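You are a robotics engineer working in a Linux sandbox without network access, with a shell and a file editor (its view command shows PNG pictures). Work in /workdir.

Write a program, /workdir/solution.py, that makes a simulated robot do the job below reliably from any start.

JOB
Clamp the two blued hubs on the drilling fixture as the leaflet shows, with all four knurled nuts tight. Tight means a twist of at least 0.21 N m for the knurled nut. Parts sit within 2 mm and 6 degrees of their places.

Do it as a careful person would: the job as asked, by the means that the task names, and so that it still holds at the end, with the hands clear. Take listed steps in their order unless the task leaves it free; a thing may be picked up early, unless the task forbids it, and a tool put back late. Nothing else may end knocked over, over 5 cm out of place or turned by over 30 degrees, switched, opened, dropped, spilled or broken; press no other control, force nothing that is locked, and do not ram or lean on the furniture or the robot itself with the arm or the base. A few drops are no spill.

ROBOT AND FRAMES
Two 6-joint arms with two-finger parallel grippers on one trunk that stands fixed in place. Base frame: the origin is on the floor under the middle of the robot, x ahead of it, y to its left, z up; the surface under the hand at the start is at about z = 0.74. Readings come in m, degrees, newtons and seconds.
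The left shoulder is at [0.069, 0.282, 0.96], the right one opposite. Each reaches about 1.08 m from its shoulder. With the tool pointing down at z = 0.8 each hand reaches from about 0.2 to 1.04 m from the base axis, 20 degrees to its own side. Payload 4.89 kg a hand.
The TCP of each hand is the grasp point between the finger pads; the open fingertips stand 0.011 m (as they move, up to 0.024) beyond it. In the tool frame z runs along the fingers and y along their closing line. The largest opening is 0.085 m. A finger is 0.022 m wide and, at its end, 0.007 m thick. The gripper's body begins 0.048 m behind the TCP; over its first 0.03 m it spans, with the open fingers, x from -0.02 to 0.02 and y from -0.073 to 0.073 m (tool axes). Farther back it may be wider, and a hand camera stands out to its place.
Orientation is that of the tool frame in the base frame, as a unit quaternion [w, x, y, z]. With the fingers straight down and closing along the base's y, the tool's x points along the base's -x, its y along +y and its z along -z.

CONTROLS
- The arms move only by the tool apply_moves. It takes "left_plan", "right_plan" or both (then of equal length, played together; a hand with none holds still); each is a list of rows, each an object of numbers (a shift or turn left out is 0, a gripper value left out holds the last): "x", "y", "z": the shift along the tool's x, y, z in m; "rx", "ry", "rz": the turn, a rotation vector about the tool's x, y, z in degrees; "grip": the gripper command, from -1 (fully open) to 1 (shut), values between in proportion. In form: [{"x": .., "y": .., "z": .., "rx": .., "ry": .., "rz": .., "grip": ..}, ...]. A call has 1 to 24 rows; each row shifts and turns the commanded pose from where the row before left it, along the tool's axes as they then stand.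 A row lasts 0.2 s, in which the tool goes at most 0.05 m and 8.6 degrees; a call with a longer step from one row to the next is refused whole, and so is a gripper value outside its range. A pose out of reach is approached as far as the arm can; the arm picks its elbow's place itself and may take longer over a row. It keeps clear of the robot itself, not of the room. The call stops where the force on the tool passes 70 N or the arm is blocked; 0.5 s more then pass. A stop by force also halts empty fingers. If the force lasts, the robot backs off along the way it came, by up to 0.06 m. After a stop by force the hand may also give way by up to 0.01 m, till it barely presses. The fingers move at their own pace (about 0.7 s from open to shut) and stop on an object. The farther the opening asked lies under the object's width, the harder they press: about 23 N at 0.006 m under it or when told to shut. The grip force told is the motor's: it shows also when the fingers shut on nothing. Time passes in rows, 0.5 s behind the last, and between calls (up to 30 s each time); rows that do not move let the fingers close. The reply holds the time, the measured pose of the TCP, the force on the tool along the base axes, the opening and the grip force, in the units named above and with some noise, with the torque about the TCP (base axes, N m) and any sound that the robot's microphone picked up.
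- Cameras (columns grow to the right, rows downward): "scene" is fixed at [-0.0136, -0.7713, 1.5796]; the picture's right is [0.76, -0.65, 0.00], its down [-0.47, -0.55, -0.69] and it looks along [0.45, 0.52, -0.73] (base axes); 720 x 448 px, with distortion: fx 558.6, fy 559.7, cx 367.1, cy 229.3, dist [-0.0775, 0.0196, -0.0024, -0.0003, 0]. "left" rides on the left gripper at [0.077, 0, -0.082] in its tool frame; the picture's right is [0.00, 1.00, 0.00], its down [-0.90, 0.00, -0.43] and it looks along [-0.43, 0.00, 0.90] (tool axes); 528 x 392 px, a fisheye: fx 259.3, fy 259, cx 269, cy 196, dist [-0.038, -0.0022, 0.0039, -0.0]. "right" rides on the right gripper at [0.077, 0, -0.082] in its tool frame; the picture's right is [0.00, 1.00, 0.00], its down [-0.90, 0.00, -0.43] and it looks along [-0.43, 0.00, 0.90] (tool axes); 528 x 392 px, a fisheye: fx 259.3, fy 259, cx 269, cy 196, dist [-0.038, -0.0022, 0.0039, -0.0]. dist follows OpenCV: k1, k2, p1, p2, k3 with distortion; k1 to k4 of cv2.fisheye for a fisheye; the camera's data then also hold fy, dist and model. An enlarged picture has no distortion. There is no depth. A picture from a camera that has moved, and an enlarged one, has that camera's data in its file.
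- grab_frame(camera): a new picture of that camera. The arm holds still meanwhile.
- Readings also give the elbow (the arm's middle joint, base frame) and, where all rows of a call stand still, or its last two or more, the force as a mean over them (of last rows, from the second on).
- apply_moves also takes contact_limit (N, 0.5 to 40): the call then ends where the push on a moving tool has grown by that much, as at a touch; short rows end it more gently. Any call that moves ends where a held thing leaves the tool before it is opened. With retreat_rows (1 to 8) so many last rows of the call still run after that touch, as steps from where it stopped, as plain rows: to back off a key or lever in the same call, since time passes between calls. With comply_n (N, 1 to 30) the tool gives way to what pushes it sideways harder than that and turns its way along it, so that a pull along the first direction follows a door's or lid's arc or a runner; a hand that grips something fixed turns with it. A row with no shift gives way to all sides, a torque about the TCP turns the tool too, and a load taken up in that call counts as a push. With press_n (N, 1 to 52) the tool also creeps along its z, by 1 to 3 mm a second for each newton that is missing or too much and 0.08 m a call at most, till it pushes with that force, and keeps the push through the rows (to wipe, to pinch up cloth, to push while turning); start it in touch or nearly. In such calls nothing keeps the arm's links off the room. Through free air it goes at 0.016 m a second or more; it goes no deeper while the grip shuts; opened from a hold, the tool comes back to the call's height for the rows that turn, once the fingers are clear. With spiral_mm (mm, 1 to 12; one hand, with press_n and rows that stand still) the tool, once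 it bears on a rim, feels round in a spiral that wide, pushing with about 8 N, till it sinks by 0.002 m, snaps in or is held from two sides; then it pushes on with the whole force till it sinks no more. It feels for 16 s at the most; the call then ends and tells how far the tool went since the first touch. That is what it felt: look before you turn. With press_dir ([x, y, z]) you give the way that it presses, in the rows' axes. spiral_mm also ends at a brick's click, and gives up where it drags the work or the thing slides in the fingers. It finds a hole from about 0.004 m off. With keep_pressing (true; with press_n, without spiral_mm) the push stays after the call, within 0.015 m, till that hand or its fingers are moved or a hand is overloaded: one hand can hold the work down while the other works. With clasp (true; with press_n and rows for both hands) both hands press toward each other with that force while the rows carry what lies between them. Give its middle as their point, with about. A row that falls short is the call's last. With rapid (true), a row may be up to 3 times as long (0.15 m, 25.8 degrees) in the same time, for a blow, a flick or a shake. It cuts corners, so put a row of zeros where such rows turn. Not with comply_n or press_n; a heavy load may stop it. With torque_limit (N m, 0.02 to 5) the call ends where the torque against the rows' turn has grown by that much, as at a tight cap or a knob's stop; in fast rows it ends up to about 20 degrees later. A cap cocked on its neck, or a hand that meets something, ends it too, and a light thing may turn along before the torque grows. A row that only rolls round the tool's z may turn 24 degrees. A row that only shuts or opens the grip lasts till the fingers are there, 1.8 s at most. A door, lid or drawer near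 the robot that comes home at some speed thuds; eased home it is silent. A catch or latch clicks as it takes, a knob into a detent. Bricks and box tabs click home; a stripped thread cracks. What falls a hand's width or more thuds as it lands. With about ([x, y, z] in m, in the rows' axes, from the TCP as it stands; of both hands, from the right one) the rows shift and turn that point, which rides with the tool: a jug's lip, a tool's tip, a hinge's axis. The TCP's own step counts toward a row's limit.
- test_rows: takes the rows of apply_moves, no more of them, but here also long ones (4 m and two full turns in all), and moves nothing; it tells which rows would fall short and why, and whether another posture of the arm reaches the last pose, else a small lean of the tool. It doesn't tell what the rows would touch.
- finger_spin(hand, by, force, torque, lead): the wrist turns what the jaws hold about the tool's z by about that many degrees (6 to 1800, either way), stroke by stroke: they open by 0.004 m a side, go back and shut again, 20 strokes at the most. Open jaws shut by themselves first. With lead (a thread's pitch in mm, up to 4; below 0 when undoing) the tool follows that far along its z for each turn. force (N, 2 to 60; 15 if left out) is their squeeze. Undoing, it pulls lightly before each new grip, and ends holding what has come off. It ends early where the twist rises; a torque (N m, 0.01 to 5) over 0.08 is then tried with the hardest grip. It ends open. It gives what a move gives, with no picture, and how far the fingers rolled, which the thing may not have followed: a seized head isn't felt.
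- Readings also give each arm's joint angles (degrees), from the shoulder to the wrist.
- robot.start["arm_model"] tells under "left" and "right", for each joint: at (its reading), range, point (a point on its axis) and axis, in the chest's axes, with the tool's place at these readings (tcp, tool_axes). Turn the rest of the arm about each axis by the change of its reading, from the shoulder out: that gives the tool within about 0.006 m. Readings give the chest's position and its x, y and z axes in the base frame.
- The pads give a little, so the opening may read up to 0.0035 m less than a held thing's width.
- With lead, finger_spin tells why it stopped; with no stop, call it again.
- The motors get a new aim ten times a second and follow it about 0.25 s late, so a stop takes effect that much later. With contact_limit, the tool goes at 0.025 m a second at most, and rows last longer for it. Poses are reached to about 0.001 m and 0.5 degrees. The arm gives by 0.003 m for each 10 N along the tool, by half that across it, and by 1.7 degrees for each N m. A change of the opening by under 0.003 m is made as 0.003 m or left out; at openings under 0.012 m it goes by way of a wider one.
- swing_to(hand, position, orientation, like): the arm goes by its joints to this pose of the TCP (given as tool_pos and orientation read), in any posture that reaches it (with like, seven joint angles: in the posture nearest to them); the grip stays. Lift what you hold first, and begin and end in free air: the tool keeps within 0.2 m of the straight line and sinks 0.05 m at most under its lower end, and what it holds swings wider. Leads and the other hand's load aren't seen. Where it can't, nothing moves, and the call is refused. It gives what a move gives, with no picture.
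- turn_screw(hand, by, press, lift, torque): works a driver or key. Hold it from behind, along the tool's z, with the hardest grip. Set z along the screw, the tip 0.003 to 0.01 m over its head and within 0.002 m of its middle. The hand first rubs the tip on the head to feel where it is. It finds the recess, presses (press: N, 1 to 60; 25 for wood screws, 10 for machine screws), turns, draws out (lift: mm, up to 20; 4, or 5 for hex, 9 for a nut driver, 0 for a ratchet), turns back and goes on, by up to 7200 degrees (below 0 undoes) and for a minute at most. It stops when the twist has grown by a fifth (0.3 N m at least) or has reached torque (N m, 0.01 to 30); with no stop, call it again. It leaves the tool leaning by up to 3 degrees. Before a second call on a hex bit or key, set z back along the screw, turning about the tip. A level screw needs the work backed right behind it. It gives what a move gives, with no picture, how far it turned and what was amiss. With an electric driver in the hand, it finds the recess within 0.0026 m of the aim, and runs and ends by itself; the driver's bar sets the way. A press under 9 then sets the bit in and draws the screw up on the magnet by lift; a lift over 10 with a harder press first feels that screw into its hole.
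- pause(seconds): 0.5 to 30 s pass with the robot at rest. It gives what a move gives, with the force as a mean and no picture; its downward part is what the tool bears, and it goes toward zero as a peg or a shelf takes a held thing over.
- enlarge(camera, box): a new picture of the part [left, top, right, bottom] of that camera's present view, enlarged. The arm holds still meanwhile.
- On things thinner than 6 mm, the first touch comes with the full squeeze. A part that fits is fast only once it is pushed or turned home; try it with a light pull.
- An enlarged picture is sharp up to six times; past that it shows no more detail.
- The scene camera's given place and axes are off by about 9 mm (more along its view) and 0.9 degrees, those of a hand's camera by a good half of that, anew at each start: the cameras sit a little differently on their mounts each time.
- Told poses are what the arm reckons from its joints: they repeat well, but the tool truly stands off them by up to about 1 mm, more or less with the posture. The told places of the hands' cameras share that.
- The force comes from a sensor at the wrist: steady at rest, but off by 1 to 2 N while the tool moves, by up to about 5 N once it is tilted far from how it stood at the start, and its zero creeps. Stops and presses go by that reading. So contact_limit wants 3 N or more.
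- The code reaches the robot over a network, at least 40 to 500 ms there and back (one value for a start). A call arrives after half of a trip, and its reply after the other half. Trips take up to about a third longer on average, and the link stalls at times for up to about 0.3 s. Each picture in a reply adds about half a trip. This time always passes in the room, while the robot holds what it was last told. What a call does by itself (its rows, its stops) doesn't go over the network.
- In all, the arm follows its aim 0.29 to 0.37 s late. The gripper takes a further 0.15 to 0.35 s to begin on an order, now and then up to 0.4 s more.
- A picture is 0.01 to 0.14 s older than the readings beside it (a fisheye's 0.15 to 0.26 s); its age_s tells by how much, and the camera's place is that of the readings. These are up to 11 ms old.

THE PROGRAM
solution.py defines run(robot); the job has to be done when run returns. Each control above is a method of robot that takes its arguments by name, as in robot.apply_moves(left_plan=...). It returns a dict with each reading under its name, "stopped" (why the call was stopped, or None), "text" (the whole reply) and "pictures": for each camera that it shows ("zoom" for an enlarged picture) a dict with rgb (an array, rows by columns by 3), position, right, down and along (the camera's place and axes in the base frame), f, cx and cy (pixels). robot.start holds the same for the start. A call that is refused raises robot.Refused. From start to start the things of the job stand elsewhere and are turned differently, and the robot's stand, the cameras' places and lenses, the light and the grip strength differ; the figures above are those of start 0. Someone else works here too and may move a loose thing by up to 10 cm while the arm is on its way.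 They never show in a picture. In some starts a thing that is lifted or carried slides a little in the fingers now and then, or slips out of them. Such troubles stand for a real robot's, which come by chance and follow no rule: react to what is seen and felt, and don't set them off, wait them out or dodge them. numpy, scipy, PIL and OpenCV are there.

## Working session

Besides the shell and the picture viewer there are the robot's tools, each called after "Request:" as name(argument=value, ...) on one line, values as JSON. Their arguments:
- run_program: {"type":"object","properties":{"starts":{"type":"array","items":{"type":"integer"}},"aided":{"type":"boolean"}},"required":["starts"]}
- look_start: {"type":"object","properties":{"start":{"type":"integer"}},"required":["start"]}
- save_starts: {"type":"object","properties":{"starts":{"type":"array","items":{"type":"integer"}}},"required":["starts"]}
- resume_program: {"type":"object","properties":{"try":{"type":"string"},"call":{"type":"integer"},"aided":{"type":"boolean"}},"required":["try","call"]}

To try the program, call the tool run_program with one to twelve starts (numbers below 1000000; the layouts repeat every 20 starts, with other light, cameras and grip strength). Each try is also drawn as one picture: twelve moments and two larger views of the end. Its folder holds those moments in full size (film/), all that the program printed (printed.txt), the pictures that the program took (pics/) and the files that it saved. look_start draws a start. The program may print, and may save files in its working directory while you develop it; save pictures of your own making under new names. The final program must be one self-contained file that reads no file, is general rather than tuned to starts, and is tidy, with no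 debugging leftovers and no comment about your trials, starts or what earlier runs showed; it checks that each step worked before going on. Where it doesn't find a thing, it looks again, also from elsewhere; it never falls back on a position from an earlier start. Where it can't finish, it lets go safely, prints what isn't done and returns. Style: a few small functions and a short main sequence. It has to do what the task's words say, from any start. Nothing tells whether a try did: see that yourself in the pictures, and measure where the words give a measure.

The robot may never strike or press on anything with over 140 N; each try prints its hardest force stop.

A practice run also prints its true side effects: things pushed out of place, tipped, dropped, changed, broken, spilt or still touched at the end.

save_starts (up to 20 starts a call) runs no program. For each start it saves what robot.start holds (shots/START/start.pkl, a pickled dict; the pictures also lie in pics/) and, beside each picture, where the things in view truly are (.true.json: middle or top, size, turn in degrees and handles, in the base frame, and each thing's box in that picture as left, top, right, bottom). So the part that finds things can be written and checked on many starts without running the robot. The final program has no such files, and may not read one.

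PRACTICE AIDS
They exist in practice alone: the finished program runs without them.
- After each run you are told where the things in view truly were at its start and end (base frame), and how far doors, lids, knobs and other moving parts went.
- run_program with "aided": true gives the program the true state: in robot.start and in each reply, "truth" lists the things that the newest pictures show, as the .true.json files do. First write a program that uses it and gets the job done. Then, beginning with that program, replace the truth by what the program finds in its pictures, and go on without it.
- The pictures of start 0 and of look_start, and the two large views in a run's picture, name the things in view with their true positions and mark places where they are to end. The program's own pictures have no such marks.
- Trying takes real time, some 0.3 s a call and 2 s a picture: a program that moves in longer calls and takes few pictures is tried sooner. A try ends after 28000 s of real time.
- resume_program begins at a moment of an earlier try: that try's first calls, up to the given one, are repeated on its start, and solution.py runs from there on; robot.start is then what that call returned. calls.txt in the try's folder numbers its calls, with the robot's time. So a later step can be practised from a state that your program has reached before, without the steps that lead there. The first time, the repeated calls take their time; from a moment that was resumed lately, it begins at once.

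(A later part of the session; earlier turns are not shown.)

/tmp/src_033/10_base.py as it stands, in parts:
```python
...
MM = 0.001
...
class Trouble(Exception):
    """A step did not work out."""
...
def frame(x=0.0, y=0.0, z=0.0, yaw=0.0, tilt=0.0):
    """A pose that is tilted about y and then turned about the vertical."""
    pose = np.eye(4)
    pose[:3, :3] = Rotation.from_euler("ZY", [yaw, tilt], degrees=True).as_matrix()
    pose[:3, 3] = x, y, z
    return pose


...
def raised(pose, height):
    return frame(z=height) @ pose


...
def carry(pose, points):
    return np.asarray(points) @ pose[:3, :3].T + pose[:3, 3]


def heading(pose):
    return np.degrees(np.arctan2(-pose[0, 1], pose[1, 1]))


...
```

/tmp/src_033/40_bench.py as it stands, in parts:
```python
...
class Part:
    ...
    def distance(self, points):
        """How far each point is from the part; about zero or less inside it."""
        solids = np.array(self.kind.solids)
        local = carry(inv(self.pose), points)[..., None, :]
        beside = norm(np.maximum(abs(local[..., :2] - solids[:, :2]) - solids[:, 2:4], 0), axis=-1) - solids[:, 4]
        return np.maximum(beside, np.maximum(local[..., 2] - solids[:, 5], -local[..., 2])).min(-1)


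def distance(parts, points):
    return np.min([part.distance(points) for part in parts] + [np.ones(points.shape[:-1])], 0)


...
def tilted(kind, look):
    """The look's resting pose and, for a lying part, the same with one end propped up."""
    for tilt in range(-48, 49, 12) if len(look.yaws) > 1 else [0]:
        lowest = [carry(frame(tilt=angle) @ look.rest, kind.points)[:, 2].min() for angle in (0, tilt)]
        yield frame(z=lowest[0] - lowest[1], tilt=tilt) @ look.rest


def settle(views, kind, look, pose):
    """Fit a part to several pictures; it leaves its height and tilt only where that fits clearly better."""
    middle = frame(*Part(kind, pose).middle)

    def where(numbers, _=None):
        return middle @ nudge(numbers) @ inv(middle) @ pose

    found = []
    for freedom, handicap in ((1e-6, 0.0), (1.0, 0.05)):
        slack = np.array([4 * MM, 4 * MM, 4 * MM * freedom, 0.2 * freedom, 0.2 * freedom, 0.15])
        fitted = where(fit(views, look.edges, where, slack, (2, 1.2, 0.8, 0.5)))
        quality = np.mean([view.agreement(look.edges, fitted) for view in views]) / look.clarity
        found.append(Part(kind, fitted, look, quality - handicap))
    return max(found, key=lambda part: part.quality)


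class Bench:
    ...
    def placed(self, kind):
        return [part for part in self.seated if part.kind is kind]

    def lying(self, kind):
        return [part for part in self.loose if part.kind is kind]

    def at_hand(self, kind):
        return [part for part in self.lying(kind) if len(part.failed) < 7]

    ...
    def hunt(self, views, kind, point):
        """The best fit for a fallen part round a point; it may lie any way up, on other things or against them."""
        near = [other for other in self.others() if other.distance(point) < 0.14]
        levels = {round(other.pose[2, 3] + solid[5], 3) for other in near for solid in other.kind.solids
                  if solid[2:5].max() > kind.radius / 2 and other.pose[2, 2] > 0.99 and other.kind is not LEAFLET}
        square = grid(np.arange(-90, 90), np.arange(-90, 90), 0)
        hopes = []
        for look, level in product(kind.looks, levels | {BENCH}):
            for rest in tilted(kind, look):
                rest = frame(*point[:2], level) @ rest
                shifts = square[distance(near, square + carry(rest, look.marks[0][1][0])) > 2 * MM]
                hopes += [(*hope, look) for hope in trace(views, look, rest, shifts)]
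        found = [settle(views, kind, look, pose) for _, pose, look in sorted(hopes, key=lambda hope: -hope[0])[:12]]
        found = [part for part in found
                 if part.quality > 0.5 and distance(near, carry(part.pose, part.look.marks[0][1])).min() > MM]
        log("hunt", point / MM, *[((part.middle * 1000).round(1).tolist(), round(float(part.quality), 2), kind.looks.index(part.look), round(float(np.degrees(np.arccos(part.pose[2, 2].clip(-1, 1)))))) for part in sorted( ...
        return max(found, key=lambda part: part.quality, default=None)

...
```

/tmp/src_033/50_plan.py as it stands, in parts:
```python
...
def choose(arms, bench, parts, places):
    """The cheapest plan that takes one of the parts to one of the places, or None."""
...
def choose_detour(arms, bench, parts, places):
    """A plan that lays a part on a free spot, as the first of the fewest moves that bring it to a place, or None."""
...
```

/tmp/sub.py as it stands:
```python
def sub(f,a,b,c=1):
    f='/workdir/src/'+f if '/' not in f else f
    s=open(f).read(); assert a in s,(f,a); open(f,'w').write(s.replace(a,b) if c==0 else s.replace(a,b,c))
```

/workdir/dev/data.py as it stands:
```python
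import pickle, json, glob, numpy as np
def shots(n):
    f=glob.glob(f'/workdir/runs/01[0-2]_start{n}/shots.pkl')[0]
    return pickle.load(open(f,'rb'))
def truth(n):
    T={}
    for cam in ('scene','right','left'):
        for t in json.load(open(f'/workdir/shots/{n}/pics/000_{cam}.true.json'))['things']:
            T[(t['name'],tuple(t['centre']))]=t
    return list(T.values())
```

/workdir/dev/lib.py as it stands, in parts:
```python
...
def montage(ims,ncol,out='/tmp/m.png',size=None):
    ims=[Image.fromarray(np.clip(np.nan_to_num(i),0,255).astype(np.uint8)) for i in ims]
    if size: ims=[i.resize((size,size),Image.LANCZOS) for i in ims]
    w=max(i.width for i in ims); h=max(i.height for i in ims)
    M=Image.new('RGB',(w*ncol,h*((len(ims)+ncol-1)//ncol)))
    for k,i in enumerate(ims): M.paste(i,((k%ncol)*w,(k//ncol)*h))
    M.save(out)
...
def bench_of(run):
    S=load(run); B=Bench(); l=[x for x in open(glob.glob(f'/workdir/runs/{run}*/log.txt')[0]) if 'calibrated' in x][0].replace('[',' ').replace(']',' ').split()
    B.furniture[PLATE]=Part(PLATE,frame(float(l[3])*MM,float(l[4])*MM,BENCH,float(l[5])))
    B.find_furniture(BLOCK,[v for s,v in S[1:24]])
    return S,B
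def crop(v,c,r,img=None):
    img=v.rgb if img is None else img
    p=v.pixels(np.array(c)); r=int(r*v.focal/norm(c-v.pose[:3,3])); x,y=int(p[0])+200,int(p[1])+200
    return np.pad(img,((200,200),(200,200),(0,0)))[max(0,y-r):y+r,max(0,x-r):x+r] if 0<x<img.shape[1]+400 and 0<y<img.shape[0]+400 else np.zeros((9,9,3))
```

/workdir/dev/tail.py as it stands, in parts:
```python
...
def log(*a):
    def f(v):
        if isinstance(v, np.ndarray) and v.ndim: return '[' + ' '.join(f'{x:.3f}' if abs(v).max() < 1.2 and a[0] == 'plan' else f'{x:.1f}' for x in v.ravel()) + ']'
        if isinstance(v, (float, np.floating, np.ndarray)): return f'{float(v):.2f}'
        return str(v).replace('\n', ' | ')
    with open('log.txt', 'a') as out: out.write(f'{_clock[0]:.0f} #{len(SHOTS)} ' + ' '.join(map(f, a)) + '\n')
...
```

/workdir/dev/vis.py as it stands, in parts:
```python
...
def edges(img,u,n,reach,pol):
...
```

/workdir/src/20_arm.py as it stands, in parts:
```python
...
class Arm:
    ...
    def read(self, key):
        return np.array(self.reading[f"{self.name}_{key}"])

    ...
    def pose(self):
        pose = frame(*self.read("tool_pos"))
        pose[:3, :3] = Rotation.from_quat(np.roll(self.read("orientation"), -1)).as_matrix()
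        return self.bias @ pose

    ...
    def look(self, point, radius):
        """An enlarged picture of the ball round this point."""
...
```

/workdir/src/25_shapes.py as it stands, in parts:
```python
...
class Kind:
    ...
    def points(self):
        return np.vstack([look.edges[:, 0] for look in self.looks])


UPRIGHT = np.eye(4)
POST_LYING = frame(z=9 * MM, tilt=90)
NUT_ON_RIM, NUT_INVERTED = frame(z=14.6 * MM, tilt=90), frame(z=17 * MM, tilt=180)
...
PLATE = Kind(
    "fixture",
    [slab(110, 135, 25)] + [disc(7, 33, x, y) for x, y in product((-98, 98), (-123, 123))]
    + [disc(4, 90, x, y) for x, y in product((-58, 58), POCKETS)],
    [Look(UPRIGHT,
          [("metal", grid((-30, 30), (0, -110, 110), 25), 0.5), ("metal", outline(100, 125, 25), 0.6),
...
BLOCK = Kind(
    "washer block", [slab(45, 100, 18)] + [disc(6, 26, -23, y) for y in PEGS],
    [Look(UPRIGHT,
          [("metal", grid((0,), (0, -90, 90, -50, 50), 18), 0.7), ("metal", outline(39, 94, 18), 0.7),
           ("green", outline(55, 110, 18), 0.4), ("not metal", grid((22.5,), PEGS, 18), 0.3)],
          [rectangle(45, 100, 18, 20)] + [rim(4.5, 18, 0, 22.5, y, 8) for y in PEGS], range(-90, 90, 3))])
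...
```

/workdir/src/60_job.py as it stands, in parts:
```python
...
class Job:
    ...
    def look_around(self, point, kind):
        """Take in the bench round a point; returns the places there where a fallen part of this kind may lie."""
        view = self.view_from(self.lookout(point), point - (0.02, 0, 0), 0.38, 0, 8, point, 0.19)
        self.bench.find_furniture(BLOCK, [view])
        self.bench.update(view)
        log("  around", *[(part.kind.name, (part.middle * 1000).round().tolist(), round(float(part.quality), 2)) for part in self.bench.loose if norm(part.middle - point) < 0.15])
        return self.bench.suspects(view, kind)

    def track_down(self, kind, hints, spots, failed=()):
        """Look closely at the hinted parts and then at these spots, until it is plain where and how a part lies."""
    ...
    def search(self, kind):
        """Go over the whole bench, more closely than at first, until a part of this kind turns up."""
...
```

```bash
cd /workdir; cat src/60_job.py
```

```text
# ---------------------------------------------------------------- the job

class Job:
    def __init__(self, robot):
        self.robot = robot
        self.arms = [Arm(robot, "right"), Arm(robot, "left")]
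        self.arms[0].other, self.arms[1].other = self.arms[::-1]
        self.bench = Bench()
        self.tight = []

    @property
    def plate(self):
        return self.bench.furniture[PLATE].pose

    def use(self, arm):
        arm.other.park()
        return arm

    def view_from(self, arm, spot, height, yaw, lean, target, radius):
        """Look at the target from over the spot, or from as near to there as the arm gets."""
        self.use(arm)
        with suppress(Trouble):
            arm.travel(arm.overhead(spot, height, yaw, lean))
        return arm.look(target, radius)

    # ------------------------------------------------------------ getting to know the bench

    def find_plate(self, arm):
        for x, y in ((0.52, -0.05), (0.7, -0.05), (0.55, -0.3), (0.55, 0.2), (0.4, 0)):
            view = self.view_from(arm, (x, y), 0.48, 0, 10, [x + 0.08, y, BENCH], 0.4)
            for score, pose in scan(view, PLATE.looks[0], most=1):
                if score > 0.4:
                    self.bench.furniture[PLATE] = Part(PLATE, pose)
                    return
        raise Trouble("the fixture was not found")

    def calibrate(self, arm):
        """Find the hand camera's true mounting from views of the plate; returns the plate's pose."""
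        look = PLATE.looks[0]
        middle = carry(self.plate, [0, 0, 25 * MM])
        ahead = np.degrees(np.arctan2(*(middle - arm.base)[1::-1]))

        def view_of(point, yaw, offset, height, radius):
            return self.view_from(arm, point + offset, height, ahead + yaw, 0, point, radius)

        def fit_to(views, start, reaches):
            def plate(numbers):
                return start @ frame(*numbers[:2], yaw=numbers[2])

            numbers = fit(views, look.edges, lambda n, view: view.pose @ inv(view.pose @ nudge(n[3:])) @ plate(n),
                          [0.02, 0.02, 5, 0.01, 0.01, 0.01, 0.02, 0.02, 0.02], reaches)
            arm.mount = arm.mount @ nudge(numbers[3:])
            for view in views:
                view.pose = view.told @ arm.mount
            return plate(numbers)

        far = [view_of(middle, yaw, shift * frame(yaw=ahead)[:3, 0], 0.33, 0.19)
               for yaw, shift in ((-100, 0.02), (0, -0.09), (100, 0.02))]
        rough = [pose[:3, 3] for view in far for _, pose in scan(view, look, most=1) if gap(pose, self.plate) < 0.06]
        plate = fit_to(far, frame(*np.mean(rough or [self.plate[:3, 3]], 0), heading(self.plate)), (40, 30, 15, 8, 4, 2))
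        rough_plate = plate
        near = [view_of(carry(plate, [x * MM, y * MM, 25 * MM]), yaw, -0.077 * frame(yaw=ahead + yaw)[:3, 0], 0.21, 0.1)
                for x, y, yaw in ((40, 65, 135), (-40, 65, 45), (-40, -65, -45), (40, -65, -135))]
        plate = fit_to(far + near, plate, (4, 2, 1, 0.5))
        log("calibrated", plate[:2, 3] / MM, heading(plate), heading(rough_plate), arm.mount[:3, 3] / MM, np.array([100 * view.agreement(look.edges, plate) for view in far + near]))
        if min(view.agreement(look.edges, plate) for view in far + near) < 0.45:
            raise Trouble(f"the {arm.name} camera could not be calibrated")
        return plate

    def find_leaflet(self, arm):
        target = carry(self.plate, [0.24, 0, 0])
        for x, y, lean in ((-0.05, 0, -10), (-0.1, -0.12, -15), (0.05, 0, 25), (0, 0.12, 0)):
            view = self.view_from(arm, carry(self.plate, [x, y, 0]), 0.46, 0, lean, target, 0.36)
            if self.bench.find_furniture(LEAFLET, [view]):
                for each in self.arms:
                    each.fence = self.bench.furniture[LEAFLET].pose
                return
        log("no leaflet")

    def survey(self, arm, offsets, height=0.38):
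        """Look down on these places, given from the plate's middle and for the arm's side."""
        spots = [carry(self.plate, [x, y * arm.side, 0]) for x, y in offsets]
        views = [self.view_from(arm, spot - (0.02, 0, 0), height, 0, 8, spot, 0.55 * height) for spot in spots]
        self.bench.find_furniture(BLOCK, views)
        for view in views:
            self.bench.update(view)

    def explore(self):
        first, second = self.arms
        offsets = ((-0.1, 0.18), (-0.1, 0.45), (0.16, 0.45), (0.16, 0.2))
        self.find_plate(first)
        self.find_leaflet(first)
        self.bench.furniture[PLATE].pose = self.calibrate(first)
        self.survey(first, offsets)
        second.bias = self.plate @ inv(self.calibrate(second))
        second.aim = second.pose
        self.survey(second, offsets)
        log("explored", *[sum(part.kind is kind for part in self.bench.loose) for kind in LOOSE])

    def lookout(self, point):
        """The arm that is best placed to look at a point, with its fingers out of the way."""
        arm = min(self.arms, key=lambda arm: abs(point[1] - arm.base[1]) - 0.2 * (arm.aim[2, 3] < BENCH + 0.33))
        self.use(arm).set_opening(0.085)
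        return arm

    def close_views(self, point):
        """Three looks at a point from different sides."""
        arm = self.lookout(point)
        ahead = np.degrees(np.arctan2(*(point - arm.base)[1::-1]))
        return [self.view_from(arm, point - 0.085 * frame(yaw=yaw)[:3, 0], 0.28, yaw, 0, point, 0.12)
                for yaw in (ahead - 110, ahead, ahead + 110)]

    def look_around(self, point, kind):
        """Take in the bench round a point; returns the places there where a fallen part of this kind may lie."""
        view = self.view_from(self.lookout(point), point - (0.02, 0, 0), 0.38, 0, 8, point, 0.19)
        self.bench.find_furniture(BLOCK, [view])
        self.bench.update(view)
        log("  around", *[(part.kind.name, (part.middle * 1000).round().tolist(), round(float(part.quality), 2)) for part in self.bench.loose if norm(part.middle - point) < 0.15])
        return self.bench.suspects(view, kind)

    def track_down(self, kind, hints, spots, failed=()):
        """Look closely at the hinted parts and then at these spots, until it is plain where and how a part lies."""
        self.bench.loose = [part for part in self.bench.loose if part not in hints]
        for spot in [hint.middle for hint in hints] + spots:
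            found = self.bench.hunt(self.close_views(spot), kind, spot)
            if found:
                hints = [replace(found, failed=list(failed))]
                break
        self.bench.loose += hints

    def search(self, kind):
        """Go over the whole bench, more closely than at first, until a part of this kind turns up."""
        for y, x in product((0, -0.24, -0.48, 0.24, 0.48), (-0.16, 0.02, 0.2)):
            suspects = self.look_around(carry(self.plate, [x, y, 0]), kind)
            self.track_down(kind, self.bench.at_hand(kind)[:1], suspects)
            if self.bench.at_hand(kind):
                return
        raise Trouble(f"no {kind.name} was found")

    # ------------------------------------------------------------ moving one part

    def approach(self, plan):
        """Go down over the part in two steps, checking each time that it still lies there."""
        arm, part, grip = self.use(plan.arm), plan.part, plan.grip
        planned, top = part.pose, max(carry(part.pose, part.look.edges[:, 0])[:, 2])
        tip = carry(plan.start @ grip.tool, [0, 0, fingertip(grip.width)])[2]
        for height in (max(BENCH + 0.105, top + 0.03), top + 0.012):
            hover = raised(plan.start @ grip.tool, height - tip)
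            if height > top + 0.02:
                arm.travel(hover)
                arm.set_opening(grip.width + PLAY)
                self.bench.update(arm.look(part.middle, 0.1))
            else:
                arm.move(hover, 0.02)
                seen = locate(arm.look(part.middle, 0.05), part.kind, part.look, part.pose, self.bench.others(part))
                log("look", (seen.pose - planned)[:2, 3] / MM, (seen.pose - part.pose)[:2, 3] / MM, wrap(heading(seen.pose) - heading(part.pose)), seen.quality)
                if seen.quality > 0.4 and gap(seen.pose, part.pose) < 3 * MM:
                    part.pose = seen.pose
                elif len(part.failed) < 2:
                    raise Trouble(f"the {part.kind.name} is not where it was")
            if part not in self.bench.loose or gap(part.pose, planned) > 6 * MM:
                raise Trouble(f"the {part.kind.name} has moved")
            plan.start, planned = part.pose @ inv(planned) @ plan.start, part.pose
            if crowding(self.bench.others(part), grip, raised(plan.start @ grip.tool, 0.3 * MM)) == np.inf:
                raise Trouble(f"there is no room round the {part.kind.name}")

    def take(self, plan):
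        """Close the jaws on the part; returns its pose in the tool frame."""
        arm, grip = plan.arm, plan.grip
        tool = plan.start @ grip.tool
        stopped = arm.move(tool, 0.005, contact_limit=8)
        if norm((arm.pose - tool)[:3, 3]) > 2.5 * MM:
            raise Trouble(f"the fingers did not get round the {plan.part.kind.name}")
        if grip.sink:
            arm.move(raised(tool, -grip.sink), MM, contact_limit=4)
        arm.set_opening(grip.width - 9 * MM)
        log("take", stopped, (inv(plan.start @ grip.tool) @ arm.pose)[:3, 3] / MM, arm.opening / MM, arm.read("force"))
        self.check_grip(arm, plan.part.kind, plan.grip)
        self.bench.loose.remove(plan.part)
        plan.taken = True
        held = inv(arm.pose) @ plan.start
        held[1, 3] = inv(grip.tool)[1, 3]
        return held

    def check_grip(self, arm, kind, grip):
        if not -4.5 * MM < arm.opening - grip.width < 3 * MM:
            raise Trouble(f"the {kind.name} is not in the fingers")

    def inspect(self, plan, held):
        """Measure where the part sits in the fingers now."""
        arm, edges = plan.arm, plan.part.kind.looks[0].edges
        self.check_grip(arm, plan.part.kind, plan.grip)
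        pivot = frame(*carry(held, edges[:, 0].mean(0)))
        view = arm.look(carry(arm.pose, pivot[:3, 3]), 0.03 + plan.part.kind.radius / 2)
        view.note = held

        def shifted(n):
            return pivot @ frame(n[0], n[1], n[2], n[4], n[3]) @ inv(pivot) @ held

        def attempt(slack, reaches):
            n = fit([view], edges, lambda n, _: arm.pose @ shifted(n), slack, reaches)
            log("  fit", n / [MM, MM, MM, 1, 1], view.agreement(edges, arm.pose @ shifted(n)))
            return view.agreement(edges, arm.pose @ shifted(n)), shifted(n)

        twist = 1 if plan.part.kind is STRAP else 1e-6
        quality, pose = attempt([2 * MM, MM, 1e-7, 1e-6, twist], (2, 1, 0.5, 0.3))
        for reaches in ((2, 1, 0.5, 0.3), (8, 5, 3, 2, 1, 0.5, 0.3)):
            other = attempt([3 * MM, MM, 3 * MM, 5, twist], reaches)
            if other[0] > quality + 0.1:
                quality, pose = other
        return pose

    def lower(self, plan, held, entry):
        """Feel the part down into its place; returns whether it got there."""
        arm, goal = plan.arm, raised(plan.goal @ inv(held), plan.grip.sink)
        arm.move(raised(goal, entry + 4 * MM), 0.015)
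        off = (arm.pose - goal)[:2, 3] / MM
        if entry and plan.part.kind is RING:    # held, it would tip and jam; let go in the pocket's mouth, it slides home
            return not arm.move(raised(goal, entry - 1.5 * MM), 2 * MM, contact_limit=8)
        stopped = arm.move(raised(goal, -3 * MM), 2 * MM, contact_limit=8)
        log("lower", off, bool(stopped), (arm.pose - goal)[:3, 3] / MM, arm.read("force"))
        self.check_grip(arm, plan.part.kind, plan.grip)
        if entry and (arm.pose - goal)[2, 3] > 2 * MM:
            arm.follow([arm.aim] * 2, press_n=12, spiral_mm=4, press_dir=[float(c) for c in -arm.aim[2, :3]])
            log("spiral", {k: v for k, v in arm.reading.items() if not k.startswith(("left", "right", "chest", "text"))}, (arm.pose - goal)[:3, 3] / MM)
            self.check_grip(arm, plan.part.kind, plan.grip)
        return (arm.pose - goal)[2, 3] < 4 * MM or not entry

    def seat(self, plan, held, entry):
        """Carry the held part to its goal and set it down there."""
        plan.arm.go_along(carrying_way(plan.arm, self.bench, plan, held))
        above = plan.arm.aim
        for _ in range(3):
            held = self.inspect(plan, held) if entry else held
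            if self.lower(plan, held, entry):
                return
            plan.arm.move(above, 0.015)
        raise Trouble(f"the {plan.part.kind.name} would not go into its place")

    def transfer(self, plan, entry):
        """Move a part from where it lies to its goal; one that cannot be seated there is put back."""
        arm = plan.arm
        self.approach(plan)
        held = self.take(plan)
        try:
            self.seat(plan, held, entry)
        except Trouble as trouble:
            arm.note(self.robot.pause(seconds=1.5))
            log("  at", arm.pose[:3, 3] / MM, arm.opening / MM, arm.read("grip_force"), "from", plan.start[:3, 3] / MM, trouble)
            if arm.is_holding:
                self.seat(replace(plan, goal=plan.start), held, 0.0)
                self.bench.loose.append(plan.part)
            raise
        arm.set_opening(plan.grip.width + PLAY)
        arm.rise()
        if not self.bench.shows(arm.look(plan.place.middle, 0.055), plan.place):
            raise Trouble(f"the {plan.part.kind.name} does not sit in its place")

    def recover(self, plan, known):
        """After a mishap, back off and look where the part has got to; returns whether that is its place."""
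        arm, part, bench = plan.arm, plan.part, self.bench
        part.failed.append(plan.grip)
        arm.let_go(plan.grip.width + PLAY)
        arm.rise()
        point = at_height(arm.pose, BENCH)[:3, 3]
        if plan.taken and gap(arm.pose, plan.goal) < 0.1:
            if sum(bench.shows(view, plan.place) for view in self.close_views(plan.place.middle)) > 1:
                return True
        suspects = self.look_around(point, part.kind)
        hints = [other for other in bench.lying(part.kind) if other is part or other not in known]
        if plan.taken or not hints or len(part.failed) > 1:
            spots = [point, *suspects, at_height(plan.start, BENCH)[:3, 3], *(point + circle(140, 0, count=5))]
            self.track_down(part.kind, hints, spots, part.failed)
        return False

    # ------------------------------------------------------------ the nuts

    @contextmanager
    def straddle(self, nut):
        """Put the open jaws of the handier arm round a nut, with the wrist wound back, and take them off after."""
        tool = at_height(nut.pose, NUT_HOME) @ NUT.grips[0].tool
        tools = {arm: tool @ frame(yaw=WOUND_BACK - arm.posture(tool)[1]) for arm in self.arms}
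        arm = min(tools, key=lambda arm: strain(arm, tools[arm]) + arm.posture(tool)[0] - (gap(arm.aim, tool) < 0.2))
        self.use(arm).travel(at_height(tools[arm], arm.TRAVEL_HEIGHT))
        arm.act([NUT_FREE], arm.aim)
        try:
            if arm.move(tools[arm], 0.015):
                raise Trouble("the fingers met something at a nut")
            yield arm
        finally:
            arm.act([NUT_FREE])
            arm.rise()

    def run_down(self, nut):
        """Spin a nut down its stud by long strokes of the wrist, until it bites."""
        with self.straddle(nut) as arm:
            for stroke in range(9):
                bites = arm.roll(-2 * WOUND_BACK, [NUT_SHUT, {"z": 1.5 * MM}], torque_limit=0.2)
                self.check_grip(arm, NUT, NUT.grips[0])
                if bites:
                    break
                arm.roll(2 * WOUND_BACK, [NUT_FREE, {"z": -1.5 * MM}])
            log("rundown", stroke, arm.posture(arm.aim)[1], bites and bites[:90])
        nut.pose = at_height(nut.pose, NUT_HOME)

    def pull_tight(self, nut):
        """Turn a nut on in small steps; returns whether it is home and the wrist, at rest, felt the full twist."""
        with self.straddle(nut) as arm:
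            zero, twists = np.mean([arm.twist_after(0) for _ in range(4)]), [0]
            arm.act([NUT_SHUT] + [{"rz": 8}] * 15, torque_limit=0.4)
            while twists[-1] < TIGHT and len(twists) < 60:
                twists.append(arm.twist_after(1.5) - zero)
            log("pull", np.array(twists[1:]) * 100, arm.read("grip_force"))
        home = Part(NUT, at_height(nut.pose, NUT_HOME))
        return twists[-1] >= TIGHT and self.bench.shows(arm.look(home.middle, 0.055), home)

    def tighten(self, nut):
        for _ in range(4):
            with suppress(Trouble):
                if self.pull_tight(nut):
                    self.tight.append(nut)
                    return
                self.run_down(nut)

    # ------------------------------------------------------------ one step of the leaflet

    def next_plan(self, kind, places):
        if not self.bench.at_hand(kind):
            self.search(kind)
        parts = self.bench.at_hand(kind)
        parts = [part for part in parts if self.bench.furniture[PLATE].distance(part.middle) < 0.02][:1] or parts
        plan = choose(self.arms, self.bench, parts, places) or choose_detour(self.arms, self.bench, parts, places)
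        if not plan:
            raise Trouble(f"there is no way to take a {kind.name}")
        return plan

    def install(self, kind, places):
        for _ in range(len(places) + 14):
            plan = self.next_plan(kind, places)
            known = self.bench.lying(kind)
            final = plan.place in places
            log("plan", kind.name, plan.arm.name, plan.part.pose[:2, 3], plan.cost, plan.grip.width * 1000, plan.grip.lean, plan.grip.along, plan.goal[:2, 3], final or kind.looks.index(plan.place.look))
            try:
                self.transfer(plan, kind.entry * MM * final)
                if final and kind is NUT:
                    self.run_down(plan.place)
            except Trouble as trouble:
                log("TROUBLE", trouble)
                if not self.recover(plan, known):
                    continue
            (self.bench.seated if final else self.bench.loose).append(plan.place)
            if final:
                places.remove(plan.place)
            if not places:
                return self.bench.finish(kind)
        raise Trouble(f"{len(places)} of the {kind.name}s could not be put in place")

    def places(self, kind, x, height):
        """A step's places on the plate: this far to either side of each pocket, and facing it."""
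        return [Part(kind, self.plate @ frame(along * MM, y * MM, height * MM, 180 * (along > 0)))
                for y in POCKETS for along in sorted({-x, x})]

    def undone(self):
        """What is still to do, in words."""
        counts = {f"{kind.name}(s) to put in place": (4 if x else 2) - len(self.bench.placed(kind)) for kind, x, _ in STEPS}
        counts["nut(s) to tighten"] = 4 - len(self.tight)
        return ", ".join(f"{count} {words}" for words, count in counts.items() if count)

    def withdraw(self):
        for arm in self.arms:
            with suppress(Trouble, self.robot.Refused):
                arm.let_go(max(arm.opening, min(arm.opening + PLAY * arm.is_holding, 0.085)))
                arm.park()


NUT_HOME = BENCH + 73.2 * MM    # where a nut bites
TIGHT = 0.24          # N m; the 0.21 asked for, with a margin for the wrist sensor
WOUND_BACK = -160     # the wrist's roll at the beginning of a stroke
NUT_SHUT, NUT_FREE = jaws(21 * MM), jaws(30 * MM + PLAY)
STEPS = ((RING, 0, 13), (HUB, 0, 19), (POST, 87, 14), (STRAP, 58, 56), (WASHER, 58, 68), (NUT, 58, 80.5))


def run(robot):
    job = Job(robot)
    try:
        job.explore()
        for kind, x, height in STEPS:
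            job.install(kind, job.places(kind, x, height))
        for nut in job.bench.placed(NUT):
            job.tighten(nut)
    except (Trouble, robot.Refused) as trouble:
        print(f"Stopped: {trouble}.")
    job.withdraw()
    print(f"Not done: {job.undone()}." if job.undone() else "Both hubs are clamped and all four nuts are tight.")
```

```bash
cd /workdir; cat /tmp/drop.py; cat dev/lib.py; ls runs | tail -5; sed -n 1,200p runs/035_start128/log.txt | cut -c1-190 | tail -60
```

```text
_seat = Job.seat
DROPS = {}
def drop_point(job, where, rng):
    if where == 'plate':
        return carry(job.plate, [rng.uniform(-.1, .1), rng.uniform(-.12, .12), 0])
    if where == 'edge':
        d = rng.uniform(0.0, 0.035)
        return carry(job.plate, [[-.11 - d, rng.uniform(-.12, .12), 0], [rng.uniform(-.1, .1), .135 + d, 0], [rng.uniform(-.1, .1), -.135 - d, 0]][rng.integers(3)])
    if where == 'block':
        return carry(job.bench.furniture[BLOCK].pose, [rng.uniform(-.04, .04), rng.uniform(-.09, .09), 0])
    return job.bench.free_spots()[rng.integers(4)]
def seat(self, plan, held, entry):
    todo = DROPS.get(plan.part.kind, [])
    if not (entry and todo and not getattr(self, 'just', False)):
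        self.just = self.just and not entry if hasattr(self, 'just') else False
        return _seat(self, plan, held, entry)
    where, tilt, extra = todo.pop(0); arm = plan.arm; self.just = True
    for _ in range(30):
        p = drop_point(self, where, RNG)
        tool = frame(yaw=heading(arm.aim) + RNG.uniform(-60, 60), tilt=tilt) @ FINGERS_DOWN
        tool[:3, 3] = p - (tool @ held)[:3, 3]
        load = np.vstack([hand_points(0.085), carry(held, plan.part.kind.points)])
        d = np.r_[unit(RNG.normal(size=2)), 0] * 0.02
        path = skim(self.bench, [frame(*d * k) @ tool for k in range(-3, 5)], load)
        path = [raised(q, extra) for q in path]
        if all(strain(arm, q) < 10 for q in path): break
    arm.travel(path[0])
    rows = arm.rows(path[1:]); rows[1].update(jaws(plan.grip.width + 0.03))
    arm.act(rows, path[-1])
    log('DROP', plan.part.kind.name, where, p / MM, (path[3] @ held)[2, 3] / MM)
    raise Trouble('dropped')
Job.seat = seat
def _run(robot):
    global RNG
    RNG = np.random.default_rng(int(abs(robot.start['right_tool_pos'][0] + robot.start['left_tool_pos'][1]) * 1e4) + SEED)
    job = Job(robot); job.run_down = lambda nut: None
    job.explore()
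    for kind, x, height in STEPS:
        if kind in SKIP: continue
        places = job.places(kind, x, height)
        if kind in FREE:
            places = [Part(kind, frame(*s)) for s in job.bench.free_spots()[4:4 + len(places)]]
        try: job.install(kind, places)
        except Trouble as t: log('TROUBLE FAILED', t); print('failed', t)
    job.withdraw()
import glob, sys, time
sys.path.insert(0,'/workdir/dev')
from data import *
from PIL import Image
exec(''.join(open(f).read() for f in sorted(glob.glob('/workdir/src/*.py'))))
np.set_printoptions(precision=3,suppress=True,linewidth=200)
def mk(s,mount=np.eye(4)): return View(s,s['tool'],s.get("opening",0.085),mount,s.get("bias",np.eye(4)))
def montage(ims,ncol,out='/tmp/m.png',size=None):
    ims=[Image.fromarray(np.clip(np.nan_to_num(i),0,255).astype(np.uint8)) for i in ims]
    if size: ims=[i.resize((size,size),Image.LANCZOS) for i in ims]
    w=max(i.width for i in ims); h=max(i.height for i in ims)
    M=Image.new('RGB',(w*ncol,h*((len(ims)+ncol-1)//ncol)))
    for k,i in enumerate(ims): M.paste(i,((k%ncol)*w,(k//ncol)*h))
    M.save(out)
def draw(v,edges,pose,img=None,col=(255,0,0)):
    img=v.rgb.copy() if img is None else img
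    for p in v.project(edges,pose)[1]: cv2.circle(img,(int(round(p[0])),int(round(p[1]))),1,col,-1)
    return img
def ortho(v,c,z,half,res):
    t=np.arange(-half,half,res); X,Y=np.meshgrid(c[0]-t,c[1]-t,indexing='ij')
    p=v.pixels(np.dstack([X,Y,np.full_like(X,z)])).astype(np.float32)
    return cv2.remap(v.rgb,p[...,0],p[...,1],cv2.INTER_LINEAR)
CAL=pickle.load(open('/workdir/dev/cal.pkl','rb'))
def views(n): return [(s,mk(s,CAL[n,s['hand']][1])) for s in shots(n)]
def load(run):
    out=[]
    for s in pickle.load(open(glob.glob(f'/workdir/runs/{run}*/shots.pkl')[0],'rb')): out.append((s,mk(s,s['mount'])))
    return out
def load(run):
    return [(s,mk(s,s['mount'])) for s in pickle.load(open(glob.glob(f'/workdir/runs/{run}*/shots.pkl')[0],'rb'))]
class Fake:
    def __init__(s,n=0): s.start=pickle.load(open(f'/workdir/shots/{n}/start.pkl','rb'))
def log(*a): pass
def bench_of(run):
    S=load(run); B=Bench(); l=[x for x in open(glob.glob(f'/workdir/runs/{run}*/log.txt')[0]) if 'calibrated' in x][0].replace('[',' ').replace(']',' ').split()
    B.furniture[PLATE]=Part(PLATE,frame(float(l[3])*MM,float(l[4])*MM,BENCH,float(l[5])))
    B.find_furniture(BLOCK,[v for s,v in S[1:24]])
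    return S,B
def crop(v,c,r,img=None):
    img=v.rgb if img is None else img
    p=v.pixels(np.array(c)); r=int(r*v.focal/norm(c-v.pose[:3,3])); x,y=int(p[0])+200,int(p[1])+200
    return np.pad(img,((200,200),(200,200),(0,0)))[max(0,y-r):y+r,max(0,x-r):x+r] if 0<x<img.shape[1]+400 and 0<y<img.shape[0]+400 else np.zeros((9,9,3))
034_start117
034_start128
035_start117
035_start123
035_start128
304 #47 plan washer left [0.870 0.258] 11.18 23.00 0 0 [0.600 0.200] 0
313 #49 look [0.2 -0.2] [0.2 -0.2] -0.00 0.80
313 #49 take None [-0.1 0.1 2.4] 21.20 [-0.3 0.3 5.9]
313 #49 lower [0.4 -0.1] False [0.2 -0.1 -3.6] [0.4 -0.8 0.5]
332 #50 confirm [0.1 -0.5] 0.99
332 #50 plan washer right [0.600 0.200] 7.35 23.00 0 0 [0.740 -0.400] True
350 #52 look [0.0 0.0] [0.0 0.0] 0.00 0.00
350 #52 TROUBLE the washer is not where it was
368 #53   around ('nest ring', [686.0, 174.0, 756.0], 0.99) ('knurled nut', [686.0, 261.0, 748.0], 0.89) ('washer', [600.0, 200.0, 742.0], 0.0) ('heel post', [596.0, 199.0, 765.0], 0.9) ('he
368 #53 plan washer right [0.600 0.200] 20.95 23.00 0 0 [0.740 -0.400] True
388 #55 look [0.0 0.0] [0.0 0.0] 0.00 0.00
388 #55 TROUBLE the washer is not where it was
404 #56   around ('nest ring', [685.0, 174.0, 756.0], 0.99) ('knurled nut', [686.0, 261.0, 748.0], 0.89) ('washer', [600.0, 200.0, 742.0], 0.0) ('heel post', [596.0, 200.0, 765.0], 0.88) ('h
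421 #59 hunt [600.0 200.0 742.5]
441 #62 hunt [601.1 199.8 740.0]
461 #65 hunt [600.0 200.0 740.0]
481 #68 hunt [714.4 282.1 740.0]
501 #71 hunt [557.8 332.9 740.0]
521 #74 hunt [461.1 199.8 740.0]
541 #77 hunt [557.8 66.7 740.0]
562 #80 hunt [714.4 117.5 740.0]
562 #80 plan washer right [0.600 0.200] 23.86 23.00 -15 0 [0.740 -0.400] True
582 #82 look [0.0 0.0] [0.0 0.0] 0.00 0.00
582 #82 take None [0.1 0.0 1.9] 22.80 [0.0 -1.1 4.7]
582 #82 DROP washer plate [815.6 -126.5 740.0] 835.70
582 #82   at [892.6 -164.3 865.9] 53.20 0.00 from [600.0 200.0 740.0] dropped
582 #82 TROUBLE dropped
606 #83   around ('hub', [830.0, -271.0, 776.0], 0.91)
622 #86 hunt [893.0 -164.3 740.0]
646 #89 hunt [600.0 200.0 740.0]
666 #92 hunt [1006.3 -82.0 740.0]
686 #95 hunt [849.7 -31.2 740.0] ([797.9, -117.4, 768.5], 0.97, 0, 0)
686 #95 plan washer right [0.798 -0.117] 22.66 23.00 15 0 [0.740 -0.400] True
706 #97 look [0.3 -0.1] [0.3 -0.1] 0.00 0.74
706 #97 take None [-0.5 0.2 2.7] 21.20 [-0.3 -0.4 3.4]
719 #98   fit [-0.6 -0.2 -0.0 0.0 -0.0] 0.73
719 #98   fit [-0.0 -0.2 -0.7 0.6 -0.0] 0.73
719 #98   fit [-0.0 -0.2 -0.7 0.7 -0.0] 0.73
719 #98 lower [0.4 -0.4] False [0.1 -0.2 -3.3] [-0.5 0.1 2.3]
729 #99 confirm [0.2 -0.5] 0.98
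729 #99 plan washer left [0.807 0.292] 17.43 23.00 -15 0 [0.600 0.020] 0
745 #101 look [0.3 0.2] [0.3 0.2] -0.00 0.64
745 #101 take None [0.4 -0.3 2.3] 21.20 [1.4 -0.3 3.6]
745 #101 lower [-0.0 0.3] False [0.3 0.0 -2.6] [1.2 0.0 -0.7]
765 #102 confirm [-1.2 0.6] 0.99
765 #102 plan washer right [0.600 0.020] 11.88 23.00 -15 0 [0.960 -0.260] True
781 #104 look [0.0 0.0] [0.0 0.0] 0.00 0.00
781 #104 TROUBLE the washer is not where it was
790 #105   around ('knurled nut', [613.0, -64.0, 748.0], 0.86) ('nest ring', [675.0, 70.0, 756.0], 0.99) ('heel post', [595.0, 20.0, 765.0], 0.84) ('heel post', [597.0, 110.0, 765.0], 0.86)
806 #108 hunt [600.0 19.6 740.0]
826 #111 hunt [600.0 20.0 740.0]
852 #114 hunt [713.3 101.9 740.0]
872 #117 hunt [556.7 152.7 740.0]
892 #120 hunt [460.0 19.6 740.0]
914 #123 hunt [556.7 -113.5 740.0]
934 #126 hunt [713.3 -62.7 740.0]
942 #127   around ('knurled nut', [613.0, -64.0, 748.0], 0.89) ('heel post', [599.0, 8.0, 765.0], 0.82)
967 #130 hunt [598.8 120.4 742.5]
967 #130 TROUBLE FAILED there is no way to take a washer
967 #130 real 1311.40 cpu 69.19 MB 454.26 (-1, -1) (-1, -1)
```

```bash
cd /workdir; for s in 117 123; do echo == $s; grep -vE '  fit|calibrated|confirm|lower' runs/035_start$s/log.txt | cut -c1-200 | tail -32; done
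```

```text
== 117
270 #47 take None [-0.1 -0.2 4.9] 21.80 [0.8 0.8 0.8]
289 #49 plan washer right [0.577 0.065] 7.38 23.00 0 0 [0.700 -0.340] True
306 #51 look [0.1 0.4] [0.1 0.4] 0.00 0.72
306 #51 take None [0.0 -0.4 3.8] 21.80 [0.2 -0.2 -0.1]
306 #51 DROP washer block [633.3 86.0 740.0] 812.62
306 #51   at [707.9 113.1 834.9] 52.60 0.10 from [577.4 66.5 766.0] dropped
306 #51 TROUBLE dropped
336 #52   around ('washer', [571.0, 116.0, 768.0], 0.95) ('washer', [603.0, 109.0, 760.0], 0.9) ('heel post', [698.0, 120.0, 765.0], 0.85)
352 #55 hunt [708.5 112.9 740.0]
371 #58 hunt [577.4 66.5 740.0] ([604.4, 77.3, 760.5], 0.91, 0, 0)
371 #58 plan washer right [0.571 0.116] 8.12 23.00 0 0 [0.700 -0.340] True
391 #60 look [0.0 0.3] [0.0 0.3] 0.00 0.95
391 #60 take None [0.4 -0.5 4.6] 21.80 [-0.1 0.0 0.3]
416 #62 plan washer left [0.605 0.077] 19.43 23.00 -15 0 [0.460 -0.400] True
431 #64 look [0.1 0.3] [0.1 0.3] 0.00 0.66
431 #64 take None [0.5 -0.4 1.6] 21.10 [-0.1 -0.4 -0.6]
431 #64 DROP washer plate [518.1 -50.1 740.0] 845.72
431 #64   at [440.6 -35.4 871.0] 53.00 0.10 from [605.0 77.3 758.0] dropped
431 #64 TROUBLE dropped
452 #65   around ('knurled nut', [392.0, 71.0, 748.0], 0.88) ('heel post', [327.0, -37.0, 765.0], 0.9)
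470 #68 hunt [440.9 -35.6 740.0]
490 #71 hunt [605.0 77.3 740.0]
510 #74 hunt [554.1 46.7 740.0]
531 #77 hunt [397.6 97.6 740.0]
550 #80 hunt [300.9 -35.6 740.0]
574 #83 hunt [397.6 -168.7 740.0]
593 #86 hunt [554.1 -117.9 740.0] ([538.2, -51.7, 767.5], 0.97, 0, 0)
593 #86 plan washer right [0.538 -0.052] 20.53 23.00 15 0 [0.460 -0.400] True
607 #88 look [1.0 0.8] [1.0 0.8] 0.00 0.75
607 #88 take None [-1.3 0.7 2.5] 22.60 [-1.8 0.3 3.1]
631 #90 TROUBLE FAILED there is no way to take a washer
631 #90 real 909.91 cpu 50.88 MB 443.87 (-1, -1) (-1, -1)
== 123
114 #24 explored 2 2 4 4 4 4
114 #24 plan washer right [0.493 0.125] 7.93 23.00 0 0 [0.740 -0.280] True
136 #26 look [-0.0 0.3] [-0.0 0.3] -0.00 0.87
136 #26 take None [-0.0 -0.1 4.2] 22.10 [-0.3 0.7 0.3]
136 #26 DROP washer block [522.7 275.1 740.0] 797.65
136 #26   at [593.1 237.9 825.0] 52.90 0.00 from [493.4 125.7 766.0] dropped
136 #26 TROUBLE dropped
167 #27   around ('washer', [493.0, 175.0, 768.0], 0.98) ('washer', [493.0, 225.0, 768.0], 0.97) ('washer', [492.0, 275.0, 768.0], 0.92) ('heel post', [589.0, 220.0, 765.0], 0.95)
183 #30 hunt [593.1 238.1 740.0]
202 #33 hunt [493.4 125.7 740.0] ([492.4, 175.1, 769.9], 0.89, 0, 2)
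202 #33 plan washer right [0.493 0.225] 8.96 23.00 0 0 [0.740 -0.280] True
222 #35 look [0.1 -0.1] [0.1 -0.1] 0.00 0.86
222 #35 take None [0.2 -0.1 3.5] 22.70 [0.1 0.6 0.3]
248 #37 plan washer right [0.492 0.275] 8.95 23.00 0 0 [0.620 -0.380] True
258 #39 look [-0.1 0.1] [-0.1 0.1] 0.00 0.89
258 #39 take None [0.4 0.4 3.3] 22.70 [-0.4 0.3 0.4]
258 #39 DROP washer block [497.4 243.2 740.0] 787.63
258 #39   at [465.9 316.3 810.3] 52.90 0.10 from [493.0 275.6 766.0] dropped
258 #39 TROUBLE dropped
289 #40   around ('knurled nut', [423.0, 173.0, 748.0], 0.92) ('knurled nut', [429.0, 260.0, 748.0], 0.92) ('washer', [493.0, 175.0, 768.0], 0.95) ('knurled nut', [472.0, 413.0, 748.0], 0.92) ('washer
305 #43 hunt [466.0 316.3 740.0] ([495.4, 248.3, 760.5], 0.96, 0, 0)
305 #43 plan washer left [0.495 0.248] 18.44 23.00 -15 0 [0.420 -0.380] True
320 #45 look [-0.1 -0.8] [-0.1 -0.8] -0.00 0.97
320 #45 take None [1.0 -0.1 2.1] 22.70 [-0.7 -0.7 5.7]
348 #47 TROUBLE FAILED there is no way to take a washer
348 #47 real 480.84 cpu 28.15 MB 353.95 (-1, -1) (-1, -1)
```

```bash
cd /workdir; grep -vE '  fit|calibrated|confirm|lower' runs/035_start117/log.txt | cut -c1-200 | head -18; cat /tmp/dry.py | head -40; ls runs/035_start117
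```

```text
114 #24 explored 2 2 4 4 4 4
114 #24 plan washer left [0.560 0.215] 3.67 23.00 0 0 [0.700 0.120] True
127 #26 look [-0.2 0.2] [-0.2 0.2] 0.00 0.76
127 #26 take None [-0.3 -0.1 4.0] 21.80 [-0.5 -0.1 0.9]
127 #26 DROP washer block [586.3 143.0 740.0] 782.65
127 #26   at [596.9 222.8 815.0] 53.00 0.00 from [560.5 214.9 766.0] dropped
127 #26 TROUBLE dropped
149 #27   around ('heel post', [558.0, 279.0, 765.0], 0.94) ('washer', [566.0, 165.0, 768.0], 0.96) ('washer', [572.0, 115.0, 768.0], 0.97)
165 #30 hunt [596.4 222.6 740.0]
184 #33 hunt [560.5 214.9 740.0]
202 #36 hunt [709.7 304.9 740.0]
221 #39 hunt [553.2 355.8 740.0]
240 #42 hunt [456.4 222.6 740.0]
258 #45 hunt [553.2 89.5 740.0] ([604.3, 107.9, 759.5], 0.9, 0, 0)
258 #45 plan washer left [0.566 0.165] 3.58 23.00 0 0 [0.700 0.120] True
270 #47 look [-0.3 -0.2] [-0.3 -0.2] 0.00 0.80
270 #47 take None [-0.1 -0.2 4.9] 21.80 [0.8 0.8 0.8]
289 #49 plan washer right [0.577 0.065] 7.38 23.00 0 0 [0.700 -0.340] True
exec(open('/workdir/dev/lib.py').read())
Arm.can_follow=lambda *a: True
def log(*a): pass
ims=[]
for n in map(int,sys.argv[1:]):
    t0=time.time()
    J=Job(Fake(n)); B=J.bench; B.furniture[PLATE]=Part(PLATE,CAL[n,'right'][0])
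    V=[v for s,v in views(n) if s['tag']=='survey']; A=[v for s,v in views(n)]
    B.find_furniture(BLOCK,V),B.find_furniture(LEAFLET,A[:1]+V)
    if LEAFLET in B.furniture:
        for a in J.arms: a.fence=B.furniture[LEAFLET].pose
    for v in V: B.update(v)
    G=grid(np.arange(1000,200,-2),np.arange(600,-600,-2),742); im=np.repeat(np.where(distance(B.others(),G)<=0,90,255).reshape(400,600,1),3,2).astype(np.uint8)
    px=lambda p:(int((0.6-p[1])*500),int((1-p[0])*500))
    out=[]; tw=0; rows=0; ms=0; mt=0; mc=1; mr=0
    for kind,x,h in STEPS:
        places=J.places(kind,x,h)
        while places and B.at_hand(kind):
            parts=B.at_hand(kind)
            plan=choose(J.arms,B,parts,places) or choose_detour(J.arms,B,parts,places)
            if not plan: out.append(f'NOWAY {kind.name} {[p.pose[:2,3].round(3).tolist() for p in parts]}'); B.seated+=places; break
            B.loose.remove(plan.part); final=plan.place in places
            arm=plan.arm; arm.aim=plan.start@plan.grip.tool; held=inv(plan.grip.tool); t1=time.time()
            W=carrying_way(arm,B,plan,held); tw+=time.time()-t1; rows+=len(W)
            R=np.array([list(r.values()) for r in arm.rows(W)]); ms=max(ms,norm(R[:,:3],axis=1).max()); mt=max(mt,norm(R[:,3:],axis=1).max())
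            mr=max(mr,max(abs(arm.posture(p)[1]) for p in W))
            for p in W[4:]: mc=min(mc,B.clearance(carry(p,hand_points(plan.grip.width))))
            for a,b in zip(W,W[1:]):
                z=((b@held)[2,3]-BENCH); cv2.line(im,px((a@held)[:2,3]),px((b@held)[:2,3]),(0,160,0) if z<.04 else (255,150,0) if z<.08 else (255,0,0),1)
            (B.seated if final else B.loose).append(plan.place)
            if final: places.remove(plan.place)
            plan.arm.aim=plan.goal@plan.grip.tool
            if not final or plan.cost>24: out.append(f"{'' if final else 'DETOUR '}{kind.name} {plan.arm.name[0]} c{plan.cost:.0f} l{plan.grip.lean} w{plan.grip.width*1e3:.0f} {plan.part.pose[:2,3].round(2)}")
    ims.append(im)
    print(n,LEAFLET in B.furniture,round(time.time()-t0),f'way {tw:.0f}s rows {rows} step {ms:.3f} turn {mt:.1f} clear {mc:.3f} roll {mr:.0f}',*out,sep=' | ',flush=True)
montage(ims,2)
calls.txt
film
film.png
log.txt
pics
printed.txt
shots.pkl
solution.py
```

```bash
cd /workdir; cat > /tmp/a.py <<'E'
exec(open('/workdir/dev/lib.py').read())
S,B=bench_of('035_start117')
ims=[crop(S[i][1],np.array([.603,.109,.76]),0.05) for i in (51,55,56,57,58,59)]
montage(ims,6,size=260)
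print(B.furniture[BLOCK].pose[:3,3],heading(B.furniture[BLOCK].pose))
E
python3 /tmp/a.py
```

```text
[0.591 0.143 0.74 ] 6.3351696661221855
```

View /tmp/m.png

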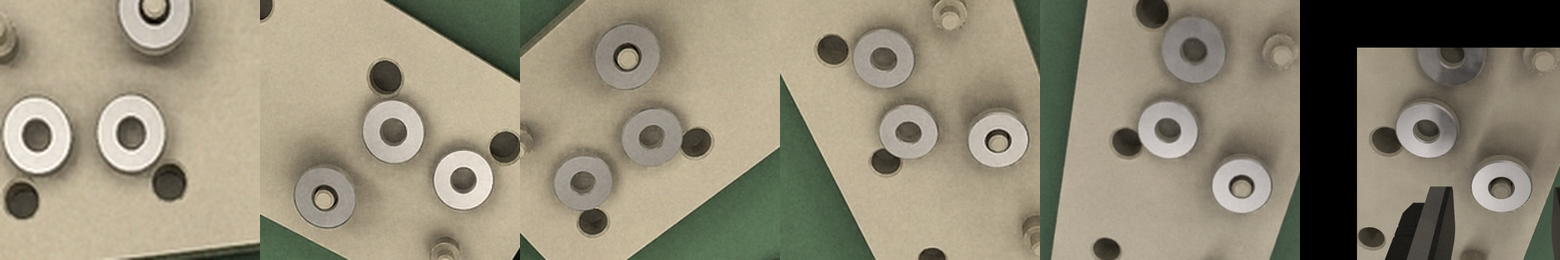

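```bash
cd /workdir; cat /tmp/sub.py; cp -r src /tmp/src_035; cat > /tmp/e1.py <<'E'
exec(open('/tmp/sub.py').read())
sub('src/25_shapes.py','''        return np.vstack([look.edges[:, 0] for look in self.looks])
''','''        return np.vstack([look.edges[:, 0] for look in self.looks])

    def lowest(self, pose):
        return carry(pose, self.points)[:, 2].min()
''')
sub('src/40_bench.py','''        lowest = [carry(frame(tilt=angle) @ look.rest, kind.points)[:, 2].min() for angle in (0, tilt)]
        yield frame(z=lowest[0] - lowest[1], tilt=tilt) @ look.rest
''','''        pose = frame(tilt=tilt) @ look.rest
        yield raised(pose, kind.lowest(look.rest) - kind.lowest(pose))
''')
sub('src/40_bench.py','''        found.append(Part(kind, fitted, look, quality - handicap))
''','''        sunk = kind.lowest(pose) - kind.lowest(fitted)    # a small depth in what it rests on is an error of the fit
        found.append(Part(kind, raised(fitted, sunk * (0 < sunk < 2 * MM)), look, quality - handicap))
''')
sub('src/40_bench.py','''        found = [part for part in found
                 if part.quality > 0.5 and distance(near, carry(part.pose, part.look.marks[0][1])).min() > MM]
''','''        found = [part for part in found
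                 if part.quality > 0.5 and distance(near, carry(part.pose, part.look.marks[0][1])).min() > MM
                 and distance(self.lying(kind) + self.placed(kind), part.middle) > MM]
''')
sub('src/60_job.py','''        if not self.bench.at_hand(kind):
            self.search(kind)
        parts = self.bench.at_hand(kind)
        parts = [part for part in parts if self.bench.furniture[PLATE].distance(part.middle) < 0.02][:1] or parts
        plan = choose(self.arms, self.bench, parts, places) or choose_detour(self.arms, self.bench, parts, places)
        if not plan:
            raise Trouble(f"there is no way to take a {kind.name}")
        return plan
''','''        """The next move for a part of this kind; one that lies on the fixture goes first."""
        for _ in range(3):
            if not self.bench.at_hand(kind):
                self.search(kind)
            parts = self.bench.at_hand(kind)
            parts = [part for part in parts if self.bench.furniture[PLATE].distance(part.middle) < 0.02][:1] or parts
            plan = choose(self.arms, self.bench, parts, places) or choose_detour(self.arms, self.bench, parts, places)
            if plan:
                return plan
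            log("TROUBLE no plan", *[part.middle / MM for part in parts])
            self.look_around(parts[0].middle, kind)
            self.track_down(kind, self.bench.at_hand(kind)[:0] + parts[:1], [], parts[0].failed)
        raise Trouble(f"there is no way to take a {kind.name}")
''')
sub('src/60_job.py','''f"no {kind.name} was found"''','''f"no {kind.name} was found that the fingers can take"''')
E
python3 /tmp/e1.py; grep -n "def at_height" -A3 src/10_base.py
```

```text
def sub(f,a,b,c=1):
    f='/workdir/src/'+f if '/' not in f else f
    s=open(f).read(); assert a in s,(f,a); open(f,'w').write(s.replace(a,b) if c==0 else s.replace(a,b,c))
49:def at_height(pose, height):
50-    return raised(pose, height - pose[2, 3])
51-
52-
```

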